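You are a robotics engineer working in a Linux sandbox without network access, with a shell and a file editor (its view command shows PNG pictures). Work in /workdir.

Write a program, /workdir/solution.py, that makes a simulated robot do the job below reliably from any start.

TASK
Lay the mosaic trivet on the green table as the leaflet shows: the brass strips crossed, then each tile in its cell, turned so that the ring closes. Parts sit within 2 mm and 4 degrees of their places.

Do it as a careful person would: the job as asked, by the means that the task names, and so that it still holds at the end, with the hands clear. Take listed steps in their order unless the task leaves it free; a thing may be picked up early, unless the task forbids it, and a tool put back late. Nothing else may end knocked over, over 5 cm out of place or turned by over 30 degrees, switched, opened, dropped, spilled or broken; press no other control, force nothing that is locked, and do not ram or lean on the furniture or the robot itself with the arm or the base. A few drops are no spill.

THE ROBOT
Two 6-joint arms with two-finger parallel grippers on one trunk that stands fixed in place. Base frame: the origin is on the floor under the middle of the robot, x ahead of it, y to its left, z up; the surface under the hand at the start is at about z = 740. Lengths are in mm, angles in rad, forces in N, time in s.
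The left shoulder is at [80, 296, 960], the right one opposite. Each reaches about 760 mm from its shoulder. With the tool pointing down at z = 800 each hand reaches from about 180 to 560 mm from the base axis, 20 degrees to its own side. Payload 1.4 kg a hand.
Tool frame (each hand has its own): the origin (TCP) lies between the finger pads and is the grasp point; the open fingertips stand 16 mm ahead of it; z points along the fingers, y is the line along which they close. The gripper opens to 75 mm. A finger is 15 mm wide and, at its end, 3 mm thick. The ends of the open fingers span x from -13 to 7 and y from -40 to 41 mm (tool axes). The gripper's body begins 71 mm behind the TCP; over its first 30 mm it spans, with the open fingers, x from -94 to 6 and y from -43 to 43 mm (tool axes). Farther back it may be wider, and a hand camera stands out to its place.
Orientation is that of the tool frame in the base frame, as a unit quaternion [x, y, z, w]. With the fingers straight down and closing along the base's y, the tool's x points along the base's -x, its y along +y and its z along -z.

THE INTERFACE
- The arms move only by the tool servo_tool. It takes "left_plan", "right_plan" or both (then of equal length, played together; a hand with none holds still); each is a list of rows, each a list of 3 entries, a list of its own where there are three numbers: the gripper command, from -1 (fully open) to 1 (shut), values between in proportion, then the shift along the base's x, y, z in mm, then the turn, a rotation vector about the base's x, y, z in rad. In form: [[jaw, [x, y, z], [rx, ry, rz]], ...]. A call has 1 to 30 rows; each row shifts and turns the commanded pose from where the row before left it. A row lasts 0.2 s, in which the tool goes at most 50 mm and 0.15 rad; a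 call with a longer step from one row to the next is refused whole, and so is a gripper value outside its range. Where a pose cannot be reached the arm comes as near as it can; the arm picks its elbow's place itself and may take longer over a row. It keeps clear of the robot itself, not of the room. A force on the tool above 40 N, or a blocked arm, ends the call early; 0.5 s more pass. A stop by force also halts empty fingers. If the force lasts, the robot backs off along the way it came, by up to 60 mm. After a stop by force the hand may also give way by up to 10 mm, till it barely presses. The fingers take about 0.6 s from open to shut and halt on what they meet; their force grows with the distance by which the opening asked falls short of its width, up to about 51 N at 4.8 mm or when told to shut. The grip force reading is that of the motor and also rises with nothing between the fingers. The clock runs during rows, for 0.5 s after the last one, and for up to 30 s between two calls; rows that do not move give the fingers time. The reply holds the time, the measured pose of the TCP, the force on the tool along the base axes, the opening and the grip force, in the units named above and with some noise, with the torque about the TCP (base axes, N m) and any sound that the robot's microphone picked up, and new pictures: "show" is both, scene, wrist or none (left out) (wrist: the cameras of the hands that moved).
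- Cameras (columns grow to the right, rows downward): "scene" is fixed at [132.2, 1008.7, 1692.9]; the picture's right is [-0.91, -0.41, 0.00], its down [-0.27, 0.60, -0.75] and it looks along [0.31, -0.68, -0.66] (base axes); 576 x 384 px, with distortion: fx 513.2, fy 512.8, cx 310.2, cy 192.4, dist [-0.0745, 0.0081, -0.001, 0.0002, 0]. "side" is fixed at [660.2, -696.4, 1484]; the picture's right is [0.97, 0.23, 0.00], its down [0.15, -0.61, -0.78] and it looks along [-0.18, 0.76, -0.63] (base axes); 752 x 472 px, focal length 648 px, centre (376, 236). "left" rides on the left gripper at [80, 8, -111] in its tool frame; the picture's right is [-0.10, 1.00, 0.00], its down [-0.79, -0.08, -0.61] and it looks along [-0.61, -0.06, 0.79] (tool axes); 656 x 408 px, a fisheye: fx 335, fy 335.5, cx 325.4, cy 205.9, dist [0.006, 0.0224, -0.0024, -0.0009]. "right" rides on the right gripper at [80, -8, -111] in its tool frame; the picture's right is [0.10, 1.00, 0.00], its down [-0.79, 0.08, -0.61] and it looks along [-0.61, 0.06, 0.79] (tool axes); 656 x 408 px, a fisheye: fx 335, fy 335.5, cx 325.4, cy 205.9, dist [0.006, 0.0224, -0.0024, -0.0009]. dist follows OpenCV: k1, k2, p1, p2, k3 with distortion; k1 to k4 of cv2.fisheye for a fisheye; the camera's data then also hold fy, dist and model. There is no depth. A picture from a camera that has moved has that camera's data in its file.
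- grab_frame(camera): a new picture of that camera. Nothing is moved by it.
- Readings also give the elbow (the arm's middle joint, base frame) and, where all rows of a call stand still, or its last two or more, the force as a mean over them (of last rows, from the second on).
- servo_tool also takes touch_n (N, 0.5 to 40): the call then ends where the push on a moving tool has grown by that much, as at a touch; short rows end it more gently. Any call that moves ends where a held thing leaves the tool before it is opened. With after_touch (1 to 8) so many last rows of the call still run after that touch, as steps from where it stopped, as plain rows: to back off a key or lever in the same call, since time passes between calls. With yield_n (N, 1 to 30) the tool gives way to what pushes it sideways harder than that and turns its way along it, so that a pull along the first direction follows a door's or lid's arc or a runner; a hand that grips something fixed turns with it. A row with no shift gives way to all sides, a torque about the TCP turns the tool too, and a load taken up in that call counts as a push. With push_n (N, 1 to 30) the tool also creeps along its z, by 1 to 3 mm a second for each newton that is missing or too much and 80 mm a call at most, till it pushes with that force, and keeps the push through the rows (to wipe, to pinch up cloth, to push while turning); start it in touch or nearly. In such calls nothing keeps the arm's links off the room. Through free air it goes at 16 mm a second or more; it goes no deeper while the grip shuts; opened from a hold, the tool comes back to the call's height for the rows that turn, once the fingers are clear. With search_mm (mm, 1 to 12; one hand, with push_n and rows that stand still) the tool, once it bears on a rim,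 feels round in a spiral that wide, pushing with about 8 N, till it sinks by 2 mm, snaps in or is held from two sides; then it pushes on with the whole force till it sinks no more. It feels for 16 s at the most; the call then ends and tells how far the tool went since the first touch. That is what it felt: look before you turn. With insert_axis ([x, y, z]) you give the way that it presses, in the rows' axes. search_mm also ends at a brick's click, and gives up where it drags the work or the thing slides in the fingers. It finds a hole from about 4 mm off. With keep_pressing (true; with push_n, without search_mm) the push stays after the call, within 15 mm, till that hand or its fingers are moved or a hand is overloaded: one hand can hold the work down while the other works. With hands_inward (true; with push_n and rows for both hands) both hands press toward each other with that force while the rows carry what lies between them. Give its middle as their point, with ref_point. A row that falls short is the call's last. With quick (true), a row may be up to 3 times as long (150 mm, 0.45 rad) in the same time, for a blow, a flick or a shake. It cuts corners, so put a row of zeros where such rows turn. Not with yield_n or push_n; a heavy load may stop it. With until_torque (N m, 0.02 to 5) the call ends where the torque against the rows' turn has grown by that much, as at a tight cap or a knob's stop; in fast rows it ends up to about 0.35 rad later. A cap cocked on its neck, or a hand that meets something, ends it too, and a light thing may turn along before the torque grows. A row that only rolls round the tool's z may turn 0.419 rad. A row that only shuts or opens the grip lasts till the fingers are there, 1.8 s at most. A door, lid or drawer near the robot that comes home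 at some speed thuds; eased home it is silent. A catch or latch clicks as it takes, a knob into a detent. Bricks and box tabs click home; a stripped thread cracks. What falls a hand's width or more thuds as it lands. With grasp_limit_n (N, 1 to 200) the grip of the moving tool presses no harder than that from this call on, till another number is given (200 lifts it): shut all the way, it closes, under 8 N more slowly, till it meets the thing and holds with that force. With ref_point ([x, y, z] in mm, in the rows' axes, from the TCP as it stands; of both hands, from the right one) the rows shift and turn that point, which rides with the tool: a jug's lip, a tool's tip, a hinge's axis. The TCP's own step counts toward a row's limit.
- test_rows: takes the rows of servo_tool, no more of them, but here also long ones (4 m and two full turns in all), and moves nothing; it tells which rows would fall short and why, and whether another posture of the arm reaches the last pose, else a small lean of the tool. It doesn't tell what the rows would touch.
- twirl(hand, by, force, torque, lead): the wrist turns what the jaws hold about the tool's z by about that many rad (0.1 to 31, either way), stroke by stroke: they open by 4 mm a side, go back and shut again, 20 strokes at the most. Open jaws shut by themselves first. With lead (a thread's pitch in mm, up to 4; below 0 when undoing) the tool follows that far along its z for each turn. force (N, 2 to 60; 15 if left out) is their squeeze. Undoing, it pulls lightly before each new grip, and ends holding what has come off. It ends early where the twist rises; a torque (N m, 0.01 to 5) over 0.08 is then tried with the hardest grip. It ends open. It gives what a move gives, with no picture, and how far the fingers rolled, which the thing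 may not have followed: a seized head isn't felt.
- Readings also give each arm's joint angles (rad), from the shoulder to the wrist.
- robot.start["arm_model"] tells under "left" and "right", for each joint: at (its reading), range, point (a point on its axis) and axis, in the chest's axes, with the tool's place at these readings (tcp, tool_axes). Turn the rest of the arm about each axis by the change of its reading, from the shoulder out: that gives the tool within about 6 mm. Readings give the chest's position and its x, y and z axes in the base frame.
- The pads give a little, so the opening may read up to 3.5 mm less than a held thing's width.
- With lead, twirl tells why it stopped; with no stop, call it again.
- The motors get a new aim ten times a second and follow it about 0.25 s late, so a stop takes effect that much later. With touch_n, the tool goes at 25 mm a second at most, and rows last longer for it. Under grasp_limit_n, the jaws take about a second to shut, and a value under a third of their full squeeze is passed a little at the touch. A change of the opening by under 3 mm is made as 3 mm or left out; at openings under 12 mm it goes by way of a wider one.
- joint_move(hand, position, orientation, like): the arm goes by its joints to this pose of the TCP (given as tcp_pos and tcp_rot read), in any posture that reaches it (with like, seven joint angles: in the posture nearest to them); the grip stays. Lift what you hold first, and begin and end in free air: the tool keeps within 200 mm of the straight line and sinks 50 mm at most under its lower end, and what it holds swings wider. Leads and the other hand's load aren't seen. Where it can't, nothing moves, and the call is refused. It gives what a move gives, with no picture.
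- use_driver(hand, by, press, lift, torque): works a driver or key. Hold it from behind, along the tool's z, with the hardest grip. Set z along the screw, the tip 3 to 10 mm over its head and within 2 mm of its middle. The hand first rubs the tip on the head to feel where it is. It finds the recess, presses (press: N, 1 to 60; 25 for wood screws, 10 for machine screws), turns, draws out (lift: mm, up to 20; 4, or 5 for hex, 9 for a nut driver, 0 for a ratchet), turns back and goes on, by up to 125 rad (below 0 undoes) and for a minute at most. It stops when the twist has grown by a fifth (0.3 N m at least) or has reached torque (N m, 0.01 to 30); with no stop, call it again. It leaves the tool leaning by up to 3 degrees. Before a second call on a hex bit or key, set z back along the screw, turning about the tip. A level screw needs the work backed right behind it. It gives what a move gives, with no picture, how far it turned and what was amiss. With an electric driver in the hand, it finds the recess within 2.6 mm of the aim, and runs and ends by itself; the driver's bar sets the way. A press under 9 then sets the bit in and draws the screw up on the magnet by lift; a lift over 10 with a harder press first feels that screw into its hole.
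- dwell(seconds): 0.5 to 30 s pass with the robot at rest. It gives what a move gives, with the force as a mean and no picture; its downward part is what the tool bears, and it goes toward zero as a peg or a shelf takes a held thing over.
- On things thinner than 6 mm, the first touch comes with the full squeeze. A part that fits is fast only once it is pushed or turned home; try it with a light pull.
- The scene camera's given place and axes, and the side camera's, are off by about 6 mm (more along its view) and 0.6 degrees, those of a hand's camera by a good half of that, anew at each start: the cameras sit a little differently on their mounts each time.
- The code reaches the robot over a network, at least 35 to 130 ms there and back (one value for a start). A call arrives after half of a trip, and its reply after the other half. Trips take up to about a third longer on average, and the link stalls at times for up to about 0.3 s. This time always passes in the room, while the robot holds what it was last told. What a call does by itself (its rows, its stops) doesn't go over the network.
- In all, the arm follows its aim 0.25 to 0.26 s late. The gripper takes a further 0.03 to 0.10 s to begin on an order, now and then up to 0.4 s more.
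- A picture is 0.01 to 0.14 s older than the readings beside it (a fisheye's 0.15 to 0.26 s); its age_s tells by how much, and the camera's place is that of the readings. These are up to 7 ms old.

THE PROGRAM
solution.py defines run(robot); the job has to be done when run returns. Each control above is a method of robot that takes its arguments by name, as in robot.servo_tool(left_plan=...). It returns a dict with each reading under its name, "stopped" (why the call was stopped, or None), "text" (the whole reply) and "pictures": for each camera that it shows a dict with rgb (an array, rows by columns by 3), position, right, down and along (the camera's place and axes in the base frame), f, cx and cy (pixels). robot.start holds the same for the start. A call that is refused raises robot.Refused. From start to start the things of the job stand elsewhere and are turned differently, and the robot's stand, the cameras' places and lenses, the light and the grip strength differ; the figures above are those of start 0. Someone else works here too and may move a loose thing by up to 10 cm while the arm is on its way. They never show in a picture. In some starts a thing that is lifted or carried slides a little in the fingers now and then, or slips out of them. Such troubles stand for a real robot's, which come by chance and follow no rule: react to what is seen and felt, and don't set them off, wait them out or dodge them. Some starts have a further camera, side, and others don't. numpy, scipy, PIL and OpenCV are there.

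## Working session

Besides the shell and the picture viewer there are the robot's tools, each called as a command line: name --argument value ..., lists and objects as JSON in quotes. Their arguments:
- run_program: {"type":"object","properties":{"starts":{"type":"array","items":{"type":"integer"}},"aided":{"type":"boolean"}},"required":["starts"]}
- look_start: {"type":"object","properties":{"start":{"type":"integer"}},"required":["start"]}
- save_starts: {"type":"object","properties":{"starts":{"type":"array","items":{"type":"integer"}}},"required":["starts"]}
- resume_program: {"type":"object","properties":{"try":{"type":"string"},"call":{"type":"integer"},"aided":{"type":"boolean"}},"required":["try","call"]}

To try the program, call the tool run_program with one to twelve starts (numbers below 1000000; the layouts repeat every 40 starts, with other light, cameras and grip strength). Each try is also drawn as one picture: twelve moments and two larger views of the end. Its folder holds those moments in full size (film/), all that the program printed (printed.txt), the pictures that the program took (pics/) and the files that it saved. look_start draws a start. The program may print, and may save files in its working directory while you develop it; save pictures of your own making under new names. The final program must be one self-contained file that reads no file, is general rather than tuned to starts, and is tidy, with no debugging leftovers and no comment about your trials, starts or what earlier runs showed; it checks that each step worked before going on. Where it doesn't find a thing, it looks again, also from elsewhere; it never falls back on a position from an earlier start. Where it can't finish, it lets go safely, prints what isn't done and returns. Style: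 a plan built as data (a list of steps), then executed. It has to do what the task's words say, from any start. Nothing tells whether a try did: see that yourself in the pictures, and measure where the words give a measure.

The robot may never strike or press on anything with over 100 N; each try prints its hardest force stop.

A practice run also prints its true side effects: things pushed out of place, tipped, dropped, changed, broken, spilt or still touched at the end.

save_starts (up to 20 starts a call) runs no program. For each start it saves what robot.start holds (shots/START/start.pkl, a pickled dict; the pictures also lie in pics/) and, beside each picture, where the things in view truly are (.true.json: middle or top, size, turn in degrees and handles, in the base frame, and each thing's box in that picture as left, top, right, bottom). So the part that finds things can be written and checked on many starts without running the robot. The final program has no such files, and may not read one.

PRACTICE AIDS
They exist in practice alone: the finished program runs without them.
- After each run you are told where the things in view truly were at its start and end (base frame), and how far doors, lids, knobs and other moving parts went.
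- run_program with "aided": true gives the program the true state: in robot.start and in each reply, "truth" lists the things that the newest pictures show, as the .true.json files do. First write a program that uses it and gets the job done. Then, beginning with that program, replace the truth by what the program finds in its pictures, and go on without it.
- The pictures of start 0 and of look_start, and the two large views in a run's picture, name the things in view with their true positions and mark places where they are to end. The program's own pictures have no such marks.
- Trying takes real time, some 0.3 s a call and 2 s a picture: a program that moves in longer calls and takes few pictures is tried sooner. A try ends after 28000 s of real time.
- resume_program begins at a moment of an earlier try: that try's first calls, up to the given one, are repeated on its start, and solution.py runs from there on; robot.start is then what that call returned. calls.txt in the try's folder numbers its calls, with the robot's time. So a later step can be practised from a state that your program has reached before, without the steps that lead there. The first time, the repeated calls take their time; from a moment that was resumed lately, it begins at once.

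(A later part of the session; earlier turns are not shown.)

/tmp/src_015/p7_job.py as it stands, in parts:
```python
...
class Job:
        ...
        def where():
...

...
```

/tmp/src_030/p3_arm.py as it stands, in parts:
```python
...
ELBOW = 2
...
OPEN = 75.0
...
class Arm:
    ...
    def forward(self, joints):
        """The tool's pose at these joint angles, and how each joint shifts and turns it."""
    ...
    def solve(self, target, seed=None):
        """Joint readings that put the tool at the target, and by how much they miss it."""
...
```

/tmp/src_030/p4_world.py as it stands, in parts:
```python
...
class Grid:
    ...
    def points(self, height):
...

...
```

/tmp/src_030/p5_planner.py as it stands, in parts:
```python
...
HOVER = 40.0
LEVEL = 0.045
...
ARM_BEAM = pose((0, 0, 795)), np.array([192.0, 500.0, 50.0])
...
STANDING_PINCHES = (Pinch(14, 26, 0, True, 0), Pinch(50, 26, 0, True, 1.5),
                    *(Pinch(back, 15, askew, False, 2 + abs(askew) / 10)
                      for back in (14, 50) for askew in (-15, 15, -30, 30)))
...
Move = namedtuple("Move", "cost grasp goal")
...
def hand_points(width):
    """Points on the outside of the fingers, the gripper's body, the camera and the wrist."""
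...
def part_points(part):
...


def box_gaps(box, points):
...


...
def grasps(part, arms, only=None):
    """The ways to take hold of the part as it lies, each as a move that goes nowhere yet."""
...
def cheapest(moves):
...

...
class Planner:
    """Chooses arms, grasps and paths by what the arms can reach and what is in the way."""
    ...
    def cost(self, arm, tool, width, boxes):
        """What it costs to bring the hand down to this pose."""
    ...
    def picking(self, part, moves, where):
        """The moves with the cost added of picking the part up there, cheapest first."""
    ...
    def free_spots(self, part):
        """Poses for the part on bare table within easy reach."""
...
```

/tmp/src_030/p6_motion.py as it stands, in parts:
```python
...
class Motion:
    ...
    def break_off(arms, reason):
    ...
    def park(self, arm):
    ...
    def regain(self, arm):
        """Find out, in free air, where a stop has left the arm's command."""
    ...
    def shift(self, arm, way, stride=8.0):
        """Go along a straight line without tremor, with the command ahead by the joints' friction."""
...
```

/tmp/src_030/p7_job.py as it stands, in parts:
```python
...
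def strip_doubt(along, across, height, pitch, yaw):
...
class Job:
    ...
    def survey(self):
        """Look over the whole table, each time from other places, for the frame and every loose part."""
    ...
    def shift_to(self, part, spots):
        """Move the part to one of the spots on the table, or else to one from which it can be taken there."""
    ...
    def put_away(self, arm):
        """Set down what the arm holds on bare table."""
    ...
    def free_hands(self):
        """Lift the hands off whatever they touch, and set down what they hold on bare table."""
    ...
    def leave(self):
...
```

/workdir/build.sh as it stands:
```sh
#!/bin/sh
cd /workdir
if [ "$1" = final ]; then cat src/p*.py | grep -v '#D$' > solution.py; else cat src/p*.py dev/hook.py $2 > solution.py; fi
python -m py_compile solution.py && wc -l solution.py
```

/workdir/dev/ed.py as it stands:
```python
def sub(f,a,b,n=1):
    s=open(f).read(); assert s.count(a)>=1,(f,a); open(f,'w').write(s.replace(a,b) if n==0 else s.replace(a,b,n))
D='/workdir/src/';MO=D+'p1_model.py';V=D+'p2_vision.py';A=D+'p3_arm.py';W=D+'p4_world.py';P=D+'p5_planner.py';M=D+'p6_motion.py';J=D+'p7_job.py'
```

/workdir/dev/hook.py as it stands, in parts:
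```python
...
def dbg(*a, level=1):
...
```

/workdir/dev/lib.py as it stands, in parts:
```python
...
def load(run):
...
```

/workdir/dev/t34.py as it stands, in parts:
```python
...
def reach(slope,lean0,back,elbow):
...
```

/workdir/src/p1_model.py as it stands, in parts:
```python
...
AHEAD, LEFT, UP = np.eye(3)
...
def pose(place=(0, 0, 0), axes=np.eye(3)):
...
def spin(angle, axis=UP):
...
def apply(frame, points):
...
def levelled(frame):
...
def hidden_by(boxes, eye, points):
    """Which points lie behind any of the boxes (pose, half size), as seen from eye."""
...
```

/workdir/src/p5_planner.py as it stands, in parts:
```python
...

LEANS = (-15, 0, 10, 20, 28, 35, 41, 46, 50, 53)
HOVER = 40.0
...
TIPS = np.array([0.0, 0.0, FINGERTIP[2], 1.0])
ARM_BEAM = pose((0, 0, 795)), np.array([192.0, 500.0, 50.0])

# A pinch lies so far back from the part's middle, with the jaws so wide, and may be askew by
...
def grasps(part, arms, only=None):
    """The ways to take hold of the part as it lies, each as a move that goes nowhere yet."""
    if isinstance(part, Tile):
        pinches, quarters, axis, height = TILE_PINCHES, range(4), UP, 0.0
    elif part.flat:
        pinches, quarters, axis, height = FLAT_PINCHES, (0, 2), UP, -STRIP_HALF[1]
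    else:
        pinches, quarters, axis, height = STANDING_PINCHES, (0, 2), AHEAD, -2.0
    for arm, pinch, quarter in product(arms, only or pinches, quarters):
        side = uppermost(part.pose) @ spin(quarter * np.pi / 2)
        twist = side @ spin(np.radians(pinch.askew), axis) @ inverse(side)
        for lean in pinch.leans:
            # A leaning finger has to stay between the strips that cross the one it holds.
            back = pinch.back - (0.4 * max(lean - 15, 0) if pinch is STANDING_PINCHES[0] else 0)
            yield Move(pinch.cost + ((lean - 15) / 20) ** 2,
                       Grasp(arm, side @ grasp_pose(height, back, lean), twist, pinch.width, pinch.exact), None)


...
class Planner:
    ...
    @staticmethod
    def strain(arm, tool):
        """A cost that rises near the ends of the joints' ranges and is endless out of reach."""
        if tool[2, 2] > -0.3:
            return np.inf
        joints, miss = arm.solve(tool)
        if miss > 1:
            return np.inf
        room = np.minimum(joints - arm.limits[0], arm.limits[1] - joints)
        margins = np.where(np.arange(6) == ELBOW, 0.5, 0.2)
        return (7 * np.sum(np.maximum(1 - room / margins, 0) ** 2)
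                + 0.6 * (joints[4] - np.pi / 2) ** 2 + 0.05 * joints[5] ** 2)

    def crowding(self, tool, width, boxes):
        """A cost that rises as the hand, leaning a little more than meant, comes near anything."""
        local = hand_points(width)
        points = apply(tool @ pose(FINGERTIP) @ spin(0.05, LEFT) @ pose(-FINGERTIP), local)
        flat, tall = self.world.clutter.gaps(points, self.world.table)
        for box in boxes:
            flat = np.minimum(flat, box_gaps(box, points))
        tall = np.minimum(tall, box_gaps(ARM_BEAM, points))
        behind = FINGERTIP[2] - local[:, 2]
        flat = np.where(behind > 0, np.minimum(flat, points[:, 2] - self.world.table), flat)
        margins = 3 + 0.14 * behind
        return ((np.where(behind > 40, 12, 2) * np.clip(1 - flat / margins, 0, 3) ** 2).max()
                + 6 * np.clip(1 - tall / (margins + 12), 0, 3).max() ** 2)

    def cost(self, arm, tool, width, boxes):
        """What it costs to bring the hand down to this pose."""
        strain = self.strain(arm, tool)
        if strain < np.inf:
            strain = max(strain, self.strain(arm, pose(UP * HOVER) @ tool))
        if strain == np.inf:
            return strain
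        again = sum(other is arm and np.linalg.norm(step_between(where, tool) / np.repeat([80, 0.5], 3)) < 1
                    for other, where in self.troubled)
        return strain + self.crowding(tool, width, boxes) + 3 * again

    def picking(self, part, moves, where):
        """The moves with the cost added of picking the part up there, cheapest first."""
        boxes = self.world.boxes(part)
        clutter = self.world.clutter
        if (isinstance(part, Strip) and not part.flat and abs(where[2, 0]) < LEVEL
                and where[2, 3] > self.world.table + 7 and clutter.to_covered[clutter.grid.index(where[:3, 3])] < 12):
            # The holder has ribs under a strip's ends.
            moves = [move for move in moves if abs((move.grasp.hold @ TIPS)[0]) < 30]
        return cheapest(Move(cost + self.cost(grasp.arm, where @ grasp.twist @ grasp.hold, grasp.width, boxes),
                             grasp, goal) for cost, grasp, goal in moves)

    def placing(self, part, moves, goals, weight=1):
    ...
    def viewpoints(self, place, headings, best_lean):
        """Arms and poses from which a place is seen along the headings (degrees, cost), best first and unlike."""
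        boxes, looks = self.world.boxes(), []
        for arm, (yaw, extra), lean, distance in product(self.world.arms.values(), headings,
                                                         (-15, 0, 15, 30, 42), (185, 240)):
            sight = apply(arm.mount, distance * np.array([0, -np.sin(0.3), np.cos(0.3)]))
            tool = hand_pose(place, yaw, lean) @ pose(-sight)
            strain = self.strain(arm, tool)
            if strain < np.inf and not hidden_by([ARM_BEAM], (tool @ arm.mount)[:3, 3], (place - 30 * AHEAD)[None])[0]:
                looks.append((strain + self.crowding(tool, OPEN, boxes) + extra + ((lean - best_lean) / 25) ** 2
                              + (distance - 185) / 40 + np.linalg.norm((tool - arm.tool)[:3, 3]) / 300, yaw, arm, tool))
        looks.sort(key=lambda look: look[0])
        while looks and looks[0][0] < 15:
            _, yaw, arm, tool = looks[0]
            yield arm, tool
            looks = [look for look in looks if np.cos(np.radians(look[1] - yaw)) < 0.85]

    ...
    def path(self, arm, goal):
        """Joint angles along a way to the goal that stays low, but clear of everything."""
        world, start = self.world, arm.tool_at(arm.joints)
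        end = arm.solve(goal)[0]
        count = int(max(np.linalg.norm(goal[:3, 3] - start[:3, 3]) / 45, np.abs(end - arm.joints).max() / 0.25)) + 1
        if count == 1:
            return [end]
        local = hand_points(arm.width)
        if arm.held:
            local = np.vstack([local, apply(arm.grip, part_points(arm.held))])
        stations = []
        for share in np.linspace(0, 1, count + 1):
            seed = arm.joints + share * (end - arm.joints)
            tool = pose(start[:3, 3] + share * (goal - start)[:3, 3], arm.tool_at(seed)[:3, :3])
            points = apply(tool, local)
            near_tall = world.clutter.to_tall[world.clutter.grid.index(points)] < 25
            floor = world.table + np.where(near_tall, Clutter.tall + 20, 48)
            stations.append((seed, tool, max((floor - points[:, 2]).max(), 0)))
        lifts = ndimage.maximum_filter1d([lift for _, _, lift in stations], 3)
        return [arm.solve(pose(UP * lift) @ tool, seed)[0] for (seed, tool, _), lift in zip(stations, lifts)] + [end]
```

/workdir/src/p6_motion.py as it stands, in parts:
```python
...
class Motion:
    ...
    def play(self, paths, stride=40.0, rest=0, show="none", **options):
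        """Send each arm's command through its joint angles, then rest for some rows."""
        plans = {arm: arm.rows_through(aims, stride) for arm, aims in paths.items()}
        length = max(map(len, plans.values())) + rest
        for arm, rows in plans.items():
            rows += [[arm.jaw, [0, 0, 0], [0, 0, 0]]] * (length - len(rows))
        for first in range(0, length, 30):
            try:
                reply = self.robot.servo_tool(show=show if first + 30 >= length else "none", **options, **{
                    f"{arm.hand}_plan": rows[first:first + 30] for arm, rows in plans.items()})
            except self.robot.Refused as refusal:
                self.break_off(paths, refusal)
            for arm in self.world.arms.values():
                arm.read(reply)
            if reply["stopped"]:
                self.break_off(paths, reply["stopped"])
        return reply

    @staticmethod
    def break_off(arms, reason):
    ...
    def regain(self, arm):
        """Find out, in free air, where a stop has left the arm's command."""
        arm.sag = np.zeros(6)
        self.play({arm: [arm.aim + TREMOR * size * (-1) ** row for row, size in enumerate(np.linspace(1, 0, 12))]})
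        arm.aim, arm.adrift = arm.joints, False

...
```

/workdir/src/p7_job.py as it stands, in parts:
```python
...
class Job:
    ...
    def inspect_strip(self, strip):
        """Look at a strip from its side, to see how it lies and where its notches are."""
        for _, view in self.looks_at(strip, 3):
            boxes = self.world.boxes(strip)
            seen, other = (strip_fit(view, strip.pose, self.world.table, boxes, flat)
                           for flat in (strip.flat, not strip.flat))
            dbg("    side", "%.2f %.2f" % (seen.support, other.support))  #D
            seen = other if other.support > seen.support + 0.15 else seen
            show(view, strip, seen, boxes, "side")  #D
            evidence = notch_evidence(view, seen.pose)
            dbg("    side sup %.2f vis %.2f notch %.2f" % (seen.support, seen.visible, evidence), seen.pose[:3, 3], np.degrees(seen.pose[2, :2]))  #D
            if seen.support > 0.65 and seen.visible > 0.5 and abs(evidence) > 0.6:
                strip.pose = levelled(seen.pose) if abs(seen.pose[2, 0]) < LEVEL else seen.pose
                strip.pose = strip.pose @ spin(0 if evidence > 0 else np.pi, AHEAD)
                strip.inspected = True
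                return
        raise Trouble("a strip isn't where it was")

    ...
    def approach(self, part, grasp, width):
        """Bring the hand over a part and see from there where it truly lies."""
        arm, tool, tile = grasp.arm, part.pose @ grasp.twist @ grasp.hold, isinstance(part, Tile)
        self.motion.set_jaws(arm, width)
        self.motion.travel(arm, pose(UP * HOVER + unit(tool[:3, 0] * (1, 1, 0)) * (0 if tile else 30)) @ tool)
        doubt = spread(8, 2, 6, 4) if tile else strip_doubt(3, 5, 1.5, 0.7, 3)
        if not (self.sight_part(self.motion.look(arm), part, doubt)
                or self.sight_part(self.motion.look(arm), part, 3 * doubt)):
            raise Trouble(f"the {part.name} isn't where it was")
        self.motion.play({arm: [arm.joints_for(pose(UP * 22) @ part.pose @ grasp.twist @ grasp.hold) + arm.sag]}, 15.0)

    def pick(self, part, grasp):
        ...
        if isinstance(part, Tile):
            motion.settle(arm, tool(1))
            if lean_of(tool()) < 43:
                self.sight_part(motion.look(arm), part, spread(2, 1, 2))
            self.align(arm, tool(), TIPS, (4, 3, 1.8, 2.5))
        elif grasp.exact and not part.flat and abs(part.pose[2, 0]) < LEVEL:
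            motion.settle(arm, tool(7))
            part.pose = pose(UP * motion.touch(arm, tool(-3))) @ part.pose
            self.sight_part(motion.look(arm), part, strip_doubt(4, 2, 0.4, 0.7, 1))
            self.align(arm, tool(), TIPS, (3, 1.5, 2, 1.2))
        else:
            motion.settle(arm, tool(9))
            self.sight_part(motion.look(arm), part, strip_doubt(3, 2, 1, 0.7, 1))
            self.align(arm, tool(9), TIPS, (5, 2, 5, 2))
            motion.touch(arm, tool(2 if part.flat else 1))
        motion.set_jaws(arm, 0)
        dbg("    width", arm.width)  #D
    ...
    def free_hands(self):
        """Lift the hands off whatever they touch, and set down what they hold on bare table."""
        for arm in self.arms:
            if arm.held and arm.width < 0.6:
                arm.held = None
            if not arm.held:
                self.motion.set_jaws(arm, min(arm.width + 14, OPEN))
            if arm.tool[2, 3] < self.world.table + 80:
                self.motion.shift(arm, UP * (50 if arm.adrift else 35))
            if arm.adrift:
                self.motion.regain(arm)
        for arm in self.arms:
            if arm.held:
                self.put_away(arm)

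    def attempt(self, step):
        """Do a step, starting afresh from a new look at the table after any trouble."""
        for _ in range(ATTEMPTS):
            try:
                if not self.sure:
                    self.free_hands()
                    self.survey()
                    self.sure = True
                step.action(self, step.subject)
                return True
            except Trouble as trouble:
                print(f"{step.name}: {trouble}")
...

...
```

```bash
cd /workdir; PYTHONPATH=dev:$PYTHONPATH python - <<'E'
from ed import *
sub(P,'LEANS = (-15, 0,','LEANS = (-30, -15, 0,')
sub(P,'''ARM_BEAM = pose((0, 0, 795)), np.array([192.0, 500.0, 50.0])
''','''
# The robot's own parts as boxes: the beam that carries the arms, their feet, and a hand that is parked.
BEAM = pose((0, 0, 826)), np.array([166.0, 500.0, 42.0])
FEET = [(pose((80, 296 * side, 920)), np.array([42.0, 42.0, 90.0])) for side in (-1, 1)]
PARKED = {side: (pose((220, 380 * side, 1050)), np.array([150.0, 85.0, 130.0])) for side in (-1, 1)}
''')
sub(P,'''            back = pinch.back - (0.4 * max(lean - 15, 0) if pinch is STANDING_PINCHES[0] else 0)
''','''            back = pinch.back - (0.4 * max(lean - 15, 0) if pinch is STANDING_PINCHES[0] else 0)
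            back = -back if lean < 0 and isinstance(part, Tile) else back
''')
sub(P,'''    def strain(arm, tool):
        """A cost that rises near the ends of the joints' ranges and is endless out of reach."""''','''    def strain(arm, tool, width=OPEN):
        """A cost that rises near the ends of the joints' ranges and near the robot itself, endless out of reach."""''')
sub(P,'''        room = np.minimum(joints - arm.limits[0], arm.limits[1] - joints)
        margins = np.where(np.arange(6) == ELBOW, 0.5, 0.2)
        return (7 * np.sum(np.maximum(1 - room / margins, 0) ** 2)
''','''        points = np.vstack([apply(where, hand_points(width)) for where in (tool, arm.forward(joints)[0])])
        gap = min(box_gaps(box, points).min() for box in (BEAM, *FEET, PARKED[-arm.side]))
        if gap < 0:
            return np.inf
        room = np.minimum(joints - arm.limits[0], arm.limits[1] - joints)
        margins = np.where(np.arange(6) == ELBOW, 0.5, 0.2)
        return (7 * np.sum(np.maximum(1 - room / margins, 0) ** 2) + 16 * max(1 - gap / 40, 0) ** 2
''')
sub(P,'''        tall = np.minimum(tall, box_gaps(ARM_BEAM, points))
''','')
sub(P,'''        strain = self.strain(arm, tool)
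        if strain < np.inf:
            strain = max(strain, self.strain(arm, pose(UP * HOVER) @ tool))
''','''        strain = self.strain(arm, tool, width)
        if strain < np.inf:
            strain = max(strain, self.strain(arm, pose(UP * HOVER) @ tool, width))
''')
sub(P,'''        return cheapest(Move(cost + self.cost(grasp.arm, where @ grasp.twist @ grasp.hold, grasp.width, boxes),
                             grasp, goal) for cost, grasp, goal in moves)
''','''        points = apply(where, part_points(part))

        def cost_of(grasp):
            tool = where @ grasp.twist @ grasp.hold
            hidden = hidden_by([BEAM], (tool @ grasp.arm.mount)[:3, 3] + UP * HOVER, points).mean()
            return self.cost(grasp.arm, tool, grasp.width, boxes) + 30 * hidden

        return cheapest(Move(cost + cost_of(grasp), grasp, goal) for cost, grasp, goal in moves)
''')
sub(P,'hidden_by([ARM_BEAM]','hidden_by([BEAM]')
sub(P,'''            stations.append((seed, tool, max((floor - points[:, 2]).max(), 0)))
        lifts = ndimage.maximum_filter1d([lift for _, _, lift in stations], 3)
        return [arm.solve(pose(UP * lift) @ tool, seed)[0] for (seed, tool, _), lift in zip(stations, lifts)] + [end]''','''            lift = max((floor - points[:, 2]).max(), 0)
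            front, _, top = apply(BEAM[0], BEAM[1]) + 20
            push = (front - points[points[:, 2] + lift < top, 0]).max(initial=0)
            stations.append((seed, tool, (push, 0, lift)))
        shifts = ndimage.maximum_filter1d([shift for _, _, shift in stations], 3, axis=0)
        return [arm.solve(pose(shift) @ tool, seed)[0] for (seed, tool, _), shift in zip(stations, shifts)] + [end]''')
sub(M,'''                self.break_off(paths, reply["stopped"])
''','''                self.break_off(paths, reply["stopped"])
            if "out of reach" in reply["text"] and not all(arm.adrift for arm in paths):
                self.break_off(paths, "the arm doesn't get there")
''')
sub(M,'''        """Find out, in free air, where a stop has left the arm's command."""
        arm.sag = np.zeros(6)
''','''        """Find out, in free air, where a stop has left the arm's command."""
        self.park(arm)
        arm.sag = np.zeros(6)
''')
sub(J,'''        """Lift the hands off whatever they touch, and set down what they hold on bare table."""''','''        """Lift the hands off whatever they touch, set down what they hold on bare table, and park them."""''')
sub(J,'''                self.motion.shift(arm, UP * (50 if arm.adrift else 35))
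            if arm.adrift:
                self.motion.regain(arm)
        for arm in self.arms:
            if arm.held:
                self.put_away(arm)
''','''                self.motion.shift(arm, UP * (50 if arm.adrift else 35))
        for arm in self.arms:
            if arm.adrift:
                self.motion.regain(arm)
        for arm in self.arms:
            if arm.held:
                self.put_away(arm)
        for arm in sorted(self.arms, key=lambda arm: arm.side * arm.tool[1, 3]):
            self.motion.park(arm)
''')
sub(J,'''                self.free_hands()
                for arm in self.arms:
                    self.motion.park(arm)
                return
''','''                return self.free_hands()
''')
sub(J,'''strip_doubt(3, 5, 1.5, 0.7, 3)''','''strip_doubt(3, 5, 1.5, 0.3, 3)''')
sub(J,'''strip_doubt(4, 2, 0.4, 0.7, 1)''','''strip_doubt(4, 2, 0.4, 0.2, 1)''')
sub(J,'''                strip.pose = levelled(seen.pose) if abs(seen.pose[2, 0]) < LEVEL else seen.pose
''','''                level = abs(seen.pose[2, 0]) < LEVEL or self.planner.room(strip, seen.pose, boxes) > 8
                strip.pose = levelled(seen.pose) if level else seen.pose
''')
E
grep -n "BEAM" src/*.py | cut -c1-120; cat dev/world.py; cat dev/truth.py | head -30; ls shots | tr '\n' ' '
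```

```text
src/p5_planner.py:12:BEAM = pose((0, 0, 826)), np.array([166.0, 500.0, 42.0])
src/p5_planner.py:152:        gap = min(box_gaps(box, points).min() for box in (BEAM, *FEET, PARKED[-arm.side]))
src/p5_planner.py:196:            hidden = hidden_by([BEAM], (tool @ grasp.arm.mount)[:3, 3] + UP * HOVER, points).mean(
src/p5_planner.py:292:            if strain < np.inf and not hidden_by([BEAM], (tool @ arm.mount)[:3, 3], (place - 30 * 
src/p5_planner.py:328:            front, _, top = apply(BEAM[0], BEAM[1]) + 20
from lib import *
# world.py run...: replay a run's first survey and keep the World
class Fake:
    Refused=Exception
    def __init__(s,log): s.log=log;s.start=log[0][2];s.i=0
    def servo_tool(s,show='none',**k):
        if show=='wrist':
            s.i+=1
            while not s.log[s.i][2].get('pictures'): s.i+=1
        return s.log[s.i][2]
if __name__=='__main__':
  for n in sys.argv[1:]:
    del LINES[:];t0=time.time()
    job=Job(Fake(load(n)));job.survey();W=job.world
    pickle.dump(W,open(f'/tmp/w{n.split("start")[1]}.pkl','wb'))
    print(n,'%.0f s'%(time.time()-t0),[c for c,t in W.tiles.items() if t.pose is None],len(W.strips),LINES[-1])
import json,glob,os
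def things(s):
    T={}
    for f in glob.glob(f'/workdir/shots/{s}/pics/000_*.true.json'):
        for t in json.load(open(f))['things']:
            T[(t['name'],tuple(t['centre']))]=t
    return list(T.values())
0 1 10 11 12 13 14 15 16 17 18 19 2 20 21 22 23 24 25 26 27 28 29 3 4 5 6 7 8 9 
```

```bash
cd /workdir/dev; export PYTHONPATH=.:$PYTHONPATH OMP_NUM_THREADS=1; python world.py 030_start8 030_start9; cat > t46.py <<'E'
from lib import *
W=pickle.load(open('/tmp/w8.pkl','rb')); P=Planner(W); t=W.tiles['black']; W.tiles['brown'].pose=None
for x in (175,186,200,215,230,260):
    out=[]
    for y in (-300,-190,0,100,190,300):
        cell=[]
        for yaw in (0,20,45):
            t.pose=pose((x,y,746.5))@spin(np.radians(yaw))
            m=P.picking(t,grasps(t,W.arms.values()),t.pose)
            if not m: cell.append('   --   '); continue
            T=t.pose@m[0].grasp.twist@m[0].grasp.hold
            cell.append('%3.0f%s%+4.0f'%(m[0].cost,m[0].grasp.arm.hand[0],np.degrees(np.arcsin(T[2,0]))*-1))
        out.append(' '.join(cell))
    print(x,' | '.join(out),flush=True)
E
python t46.py
```

```text
030_start8 37 s [] 4  -1 errors [array([-4.,  7.,  3., 23., -0.,  9.,  8.,  1.,  3.]), array([ -1.,   7.,  -0.,  31.,  22., -18.,   6.,   3.,   1.])]
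030_start9 34 s [] 4  -1 errors [array([ -3.,   3.,  -0., -15., -29.,  20.,  -1.,   5.,   3.]), array([  2.,   7.,  -9., -23.,  52.,  41., -11.,   5.,   2.])]
175  16r -30  25r -30    --    |  17r -30  19l +46    --    |  18r -30  21l +41    --    |  18l -30  28l -30    --    |  17l -30  27l -30    --    |  21l -30  34l -30    --   
186   9r -30  14r -30  26r -30 |   9r -30  13l +46  23l +46 |   8r -30  16r -30  21l +46 |   9r -30  16l -30  22l +46 |  10l -30  15l -30  23r +41 |  12l -30  21l -30  27l -30
200   7r -30   8r -30  12r -15 |   7r -30   8r -30  12r -15 |   7r -30   8r -30  12r +41 |   7r -30   8r -15  13l -15 |   8l -30   9l -30  13l -15 |   9l -30  14l -30  13l -15
215   6r -30   7r -30   8r -30 |   6r -30   7r -30   8r -30 |   6r -30   6r -30   7r +50 |   6r -30   7r -15   7r +50 |   6l -30   7l -30   7r +50 |   7l -30  12l -30   9l -30
230   5r -30   6r -30   6r -30 |   5r -30   6r -30   5l +46 |   5r -30   6r -30   4r +46 |   5l -30   6l -30   4r +46 |   5l -30   6l -30   4r +46 |   6l -30   9l -15   6l -30
260   1r +20   1r  -0   3r -15 |   0r +10   1r +10   1l +35 |   1l +20   1r +28   1r +35 |   0l +20   1l  -0   1r +35 |   0l +10   1l +10   1r +35 |   1l +28   1l  -0   3l -15
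```

```bash
cd /workdir; cat > dev/ex21.py <<'E'
def _run(robot):
    job = Job(robot)
    job.free_hands(); job.survey(); job.sure = True
    tile = job.world.tiles["brown"]
    for x, y, yaw in ((188, 0, 20), (190, -150, 45), (195, 100, 0), (192, -300, 15), (205, -60, 35)):
        for spots in ([pose((x, y, job.world.table + 6.5)) @ spin(np.radians(yaw + 90 * k)) for k in range(4)], None):
            try:
                job.shift_to(tile, spots or job.planner.free_spots(tile)[:12])
                if spots:
                    job.free_hands(); job.survey()
                dbg("at", tile.pose[:3, 3].round() if tile.pose is not None else None, (x, y), level=0)
            except Trouble as trouble:
                dbg("TROUBLE", trouble, level=0)
                job.free_hands(); job.survey()
    job.leave()
E
./build.sh dev dev/ex21.py
```

```text
2198 solution.py
```

run_program --starts '[8]' --aided true

```text
start 8: the program ran to its end; ended at 808 s after 270 calls; force stops 0; side effects: none; picture: runs/032_start8/film.png
truly, at the start (base frame, mm): brass strip middle [389.0, -305.0, 745.0], turned 16.0 degrees; brass strip middle [594.0, -290.0, 745.0], turned 169.0 degrees; brass strip middle [416.0, -198.0, 753.0], turned -6.0 degrees; brass strip middle [413.0, -234.0, 753.0], turned -6.0 degrees; blue mosaic tile middle [552.0, -137.0, 746.0], turned -103.0 degrees; orange mosaic tile middle [736.0, 279.0, 746.0], turned -57.0 degrees; green mosaic tile middle [502.0, 211.0, 746.0], turned -69.0 degrees; red mosaic tile middle [667.0, -14.0, 746.0], turned 157.0 degrees; black mosaic tile middle [258.0, 171.0, 746.0], turned 76.0 degrees; teal mosaic tile middle [386.0, 321.0, 746.0], turned -17.0 degrees; yellow mosaic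 tile middle [638.0, -149.0, 746.0], turned 155.0 degrees; purple mosaic tile middle [605.0, 171.0, 746.0], turned -49.0 degrees; brown mosaic tile middle [274.0, 29.0, 746.0], turned -40.0 degrees; strip holder middle [418.0, -180.0, 747.0], turned -96.0 degrees; trivet frame middle [505.0, 10.0, 751.0], turned -90.0 degrees; amber carafe middle [420.0, -380.0, 774.0], turned -90.0 degrees
truly, at the end (base frame, mm): brass strip middle [389.0, -305.0, 745.0], turned 16.0 degrees; brass strip middle [594.0, -290.0, 745.0], turned 169.0 degrees; brass strip middle [416.0, -198.0, 753.0], turned -6.0 degrees; brass strip middle [413.0, -234.0, 753.0], turned -6.0 degrees; blue mosaic tile middle [552.0, -137.0, 746.0], turned -103.0 degrees; orange mosaic tile middle [736.0, 279.0, 746.0], turned -57.0 degrees; green mosaic tile middle [502.0, 211.0, 746.0], turned -69.0 degrees; red mosaic tile middle [667.0, -14.0, 746.0], turned 157.0 degrees; black mosaic tile middle [258.0, 171.0, 746.0], turned 76.0 degrees; teal mosaic tile middle [386.0, 321.0, 746.0], turned -17.0 degrees; yellow mosaic tile middle [638.0, -149.0, 746.0], turned 155.0 degrees; purple mosaic tile middle [605.0, 171.0, 746.0], turned -49.0 degrees; brown mosaic tile middle [273.0, -65.0, 746.0], turned -31.0 degrees; amber carafe middle [420.0, -380.0, 774.0], turned -90.0 degrees; walnut ring middle [460.0, -504.0, 745.0], turned -86.0 degrees; grounds glass middle [515.0, -380.0, 774.0], turned -90.0 degrees
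 52 at [186.   3. 747.] (188, 0)
 57 TROUBLE the arm doesn't get there
110 at [ 211. -176.  766.] (190, -150)
125 at [270. -61. 747.] (190, -150)
157 at [197.  99. 749.] (195, 100)
171 at [270.  60. 747.] (195, 100)
205 at [271. -57. 746.] (192, -300)
219 at [267. -58. 746.] (192, -300)
253 at [203. -66. 747.] (205, -60)
267 at [270. -59. 747.] (205, -60)
calls 271 pictures 136 cpu 353
```

```bash
cd /workdir; grep -E "move|TROUBLE| at |part sup|width" runs/032_start8/trace.txt | cut -c1-150; cd dev; cat > /tmp/a.py <<'E'
from lib import *
L=load('032_start8')
for i in list(range(53,64))+list(range(84,96)):
    name,k,r=L[i]
    t=[l for l in r['text'].split('\n') if 'reach' in l or 'block' in l or 'stop' in l]
    print(i,[ (a[0],len(k[a])) for a in k if 'plan' in a],np.round(r['left_tcp_pos']),np.round(r['right_tcp_pos']),r['right_width'],r['stopped'],[x[50:200] for x in t])
for i in (52,76,96,100,104,110):
    T=L[i][2].get('truth') or []; T=T['things'] if isinstance(T,dict) else T
    print(i,[(t['centre'],t['yaw'],t.get('tilt')) for t in T if 'brown' in t['name']])
E
PYTHONPATH=.:$PYTHONPATH python /tmp/a.py
```

```text
 18   move brown tile left cost 20.9 True lean -30 back 12 twist 0 from [276.  28.] to [188.   0.]
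 22     part sup 0.81 vis 1.00 [-3.2 -1.7 -0.1] [0.3 0.5 0.1]
 25     part sup 0.83 vis 1.00 [-1.1 -1.1  1.5] [-0.2  0.6 -0.2]
 27     width 49.2
 52 at [186.   3. 747.] (188, 0)
 52   move brown tile left cost 18.6 True lean 34 back 12 twist 0 from [186.   3.] to [305.   0.]
 56     part sup 0.89 vis 1.00 [ 3.1 -2.2  2.7] [-0.8 -0.1 -0.5]
 57 TROUBLE the arm doesn't get there
 77   move brown tile right cost 38.5 True lean -31 back 12 twist 0 from [187.   1.] to [ 190. -150.]
 81     part sup 0.79 vis 1.00 [-3.2 -1.5  4.7] [0.6 0.7 1. ]
 84     part sup 0.78 vis 1.00 [-0.6  0.6  1.3] [-0.2  0.2 -0.4]
 85     width 49.2
110 at [ 211. -176.  766.] (190, -150)
110   move brown tile right cost 7.0 True lean -11 back 12 twist 0 from [ 211. -176.] to [270. -60.]
114     part sup 0.10 vis 1.00 [ -2.2  -8.4 -17.9] [ 2.4 -1.2 -4.1]
115     part sup 0.89 vis 1.00 [ -3.7 -31.7 -21. ] [-6.1 -0.2 -4. ]
118     part sup 0.84 vis 1.00 [-0.8 -2.  -0.8] [-0.2  2.   0.3]
119     width 49.5
125 at [270. -61. 747.] (190, -150)
125   move brown tile right cost 8.6 True lean -30 back 12 twist 0 from [270. -61.] to [195. 100.]
128     part sup 0.79 vis 1.00 [ 0.6 -3.9  0.3] [-0.5  0.6 -1. ]
131     part sup 0.79 vis 1.00 [-1.5  0.4 -0.8] [-1.1  0.4  0.3]
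132     width 49.2
157 at [197.  99. 749.] (195, 100)
157   move brown tile right cost 6.8 True lean -15 back 12 twist 0 from [197.  99.] to [270.  60.]
161     part sup 0.76 vis 1.00 [-1.6  2.   4.6] [-1.2  1.3 -0.5]
164     part sup 0.75 vis 1.00 [1.1 0.3 0.4] [ 1.7 -1.1  0.1]
165     width 49.2
171 at [270.  60. 747.] (195, 100)
171   move brown tile left cost 12.8 False lean 10 back 0 twist 0 from [270.  60.] to [270. -60.]
175     part sup 0.78 vis 1.00 [ 2.2 -7.5  0.6] [-0.7  0.  -0.8]
178     part sup 0.80 vis 1.00 [0.1 1.7 2.2] [ 1.1 -0.4  0. ]
179     width 49.2
205 at [271. -57. 746.] (192, -300)
205   move brown tile left cost 0.1 True lean 10 back 0 twist 0 from [271. -57.] to [270. -60.]
209     part sup 0.87 vis 1.00 [-3.3 -3.2  1.9] [-1.1  1.1 -0.6]
212     part sup 0.82 vis 1.00 [0.9 1.6 2.3] [ 0.3 -1.1  0.7]
213     width 49.2
219 at [267. -58. 746.] (192, -300)
219   move brown tile right cost 11.6 True lean -30 back 12 twist 0 from [267. -58.] to [205. -60.]
223     part sup 0.85 vis 1.00 [-1.6  7.6  5.4] [-0.6  1.4  1.3]
226     part sup 0.78 vis 1.00 [-0.1  0.7  0.2] [-0.  -1.1  0.2]
227     width 49.2
253 at [203. -66. 747.] (205, -60)
253   move brown tile right cost 8.6 True lean -15 back 12 twist 0 from [203. -66.] to [270. -60.]
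257     part sup 0.84 vis 1.00 [-4.   2.1  3. ] [-0.8  0.7  0.8]
260     part sup 0.85 vis 1.00 [-0.1  0.9 -0.4] [ 1.2  0.5 -0. ]
261     width 49.2
267 at [270. -59. 747.] (205, -60)
53 [('l', 1)] [244.  50. 904.] [ 273. -162.  900.] 74.9 None []
54 [('r', 12)] [243.  50. 904.] [ 269. -382.  939.] 74.9 None []
55 [('l', 24)] [205.   5. 799.] [ 269. -382.  939.] 74.9 None []
56 [('l', 1)] [205.   5. 799.] [ 269. -382.  939.] 74.9 None []
57 [('l', 2)] [205.   5. 799.] [ 269. -382.  939.] 74.9 None ["rm can: row 1 (row 1: the arm would meet the robot's body; short by 8.0 mm and 0.017 rad)"]
58 [('l', 1)] [206.   4. 799.] [ 269. -382.  939.] 74.9 None []
59 [('l', 8)] [206.   3. 851.] [ 269. -382.  939.] 74.9 None []
60 [('l', 29)] [267. 377. 942.] [ 269. -382.  939.] 74.9 None []
61 [('l', 12)] [267. 378. 941.] [ 269. -382.  939.] 74.9 None []
62 [('l', 14), ('r', 14)] [311. 238. 898.] [ 279. -128.  909.] 74.9 None []
63 [('l', 1), ('r', 1)] [311. 238. 899.] [ 279. -128.  909.] 74.9 None []
84 [('r', 1)] [264. 380. 937.] [196.  16. 767.] 64.0 None []
85 [('r', 1)] [264. 380. 937.] [196.  16. 767.] 49.2 None []
86 [('r', 6)] [264. 380. 937.] [198.  17. 799.] 49.2 None []
87 [('r', 15)] [265. 380. 937.] [ 206. -162.  782.] 49.2 None []
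88 [('r', 13)] [265. 380. 937.] [ 202. -160.  761.] 49.2 None []
89 [('r', 1)] [265. 380. 937.] [ 202. -160.  762.] 49.2 None []
90 [('r', 1)] [265. 380. 937.] [ 202. -160.  762.] 64.0 None []
91 [('r', 5)] [265. 380. 937.] [ 202. -161.  791.] 64.0 None []
92 [('r', 1)] [265. 380. 937.] [ 202. -160.  791.] 74.9 None []
93 [('r', 6)] [265. 380. 937.] [ 204. -161.  826.] 74.9 None []
94 [('r', 14)] [265. 380. 937.] [ 271. -380.  937.] 74.9 None []
95 [('l', 16), ('r', 16)] [294. 196. 900.] [266. -87. 911.] 74.9 None []
52 [([190.0, -1.0, 746.0], -70.0, 0)]
76 [([190.0, -1.0, 746.0], -70.0, 0)]
96 [([192.0, -151.0, 746.0], -136.0, 0)]
100 [([192.0, -151.0, 746.0], -136.0, 0)]
104 [([192.0, -151.0, 746.0], -136.0, 0)]
110 [([192.0, -151.0, 746.0], -136.0, 0)]
```

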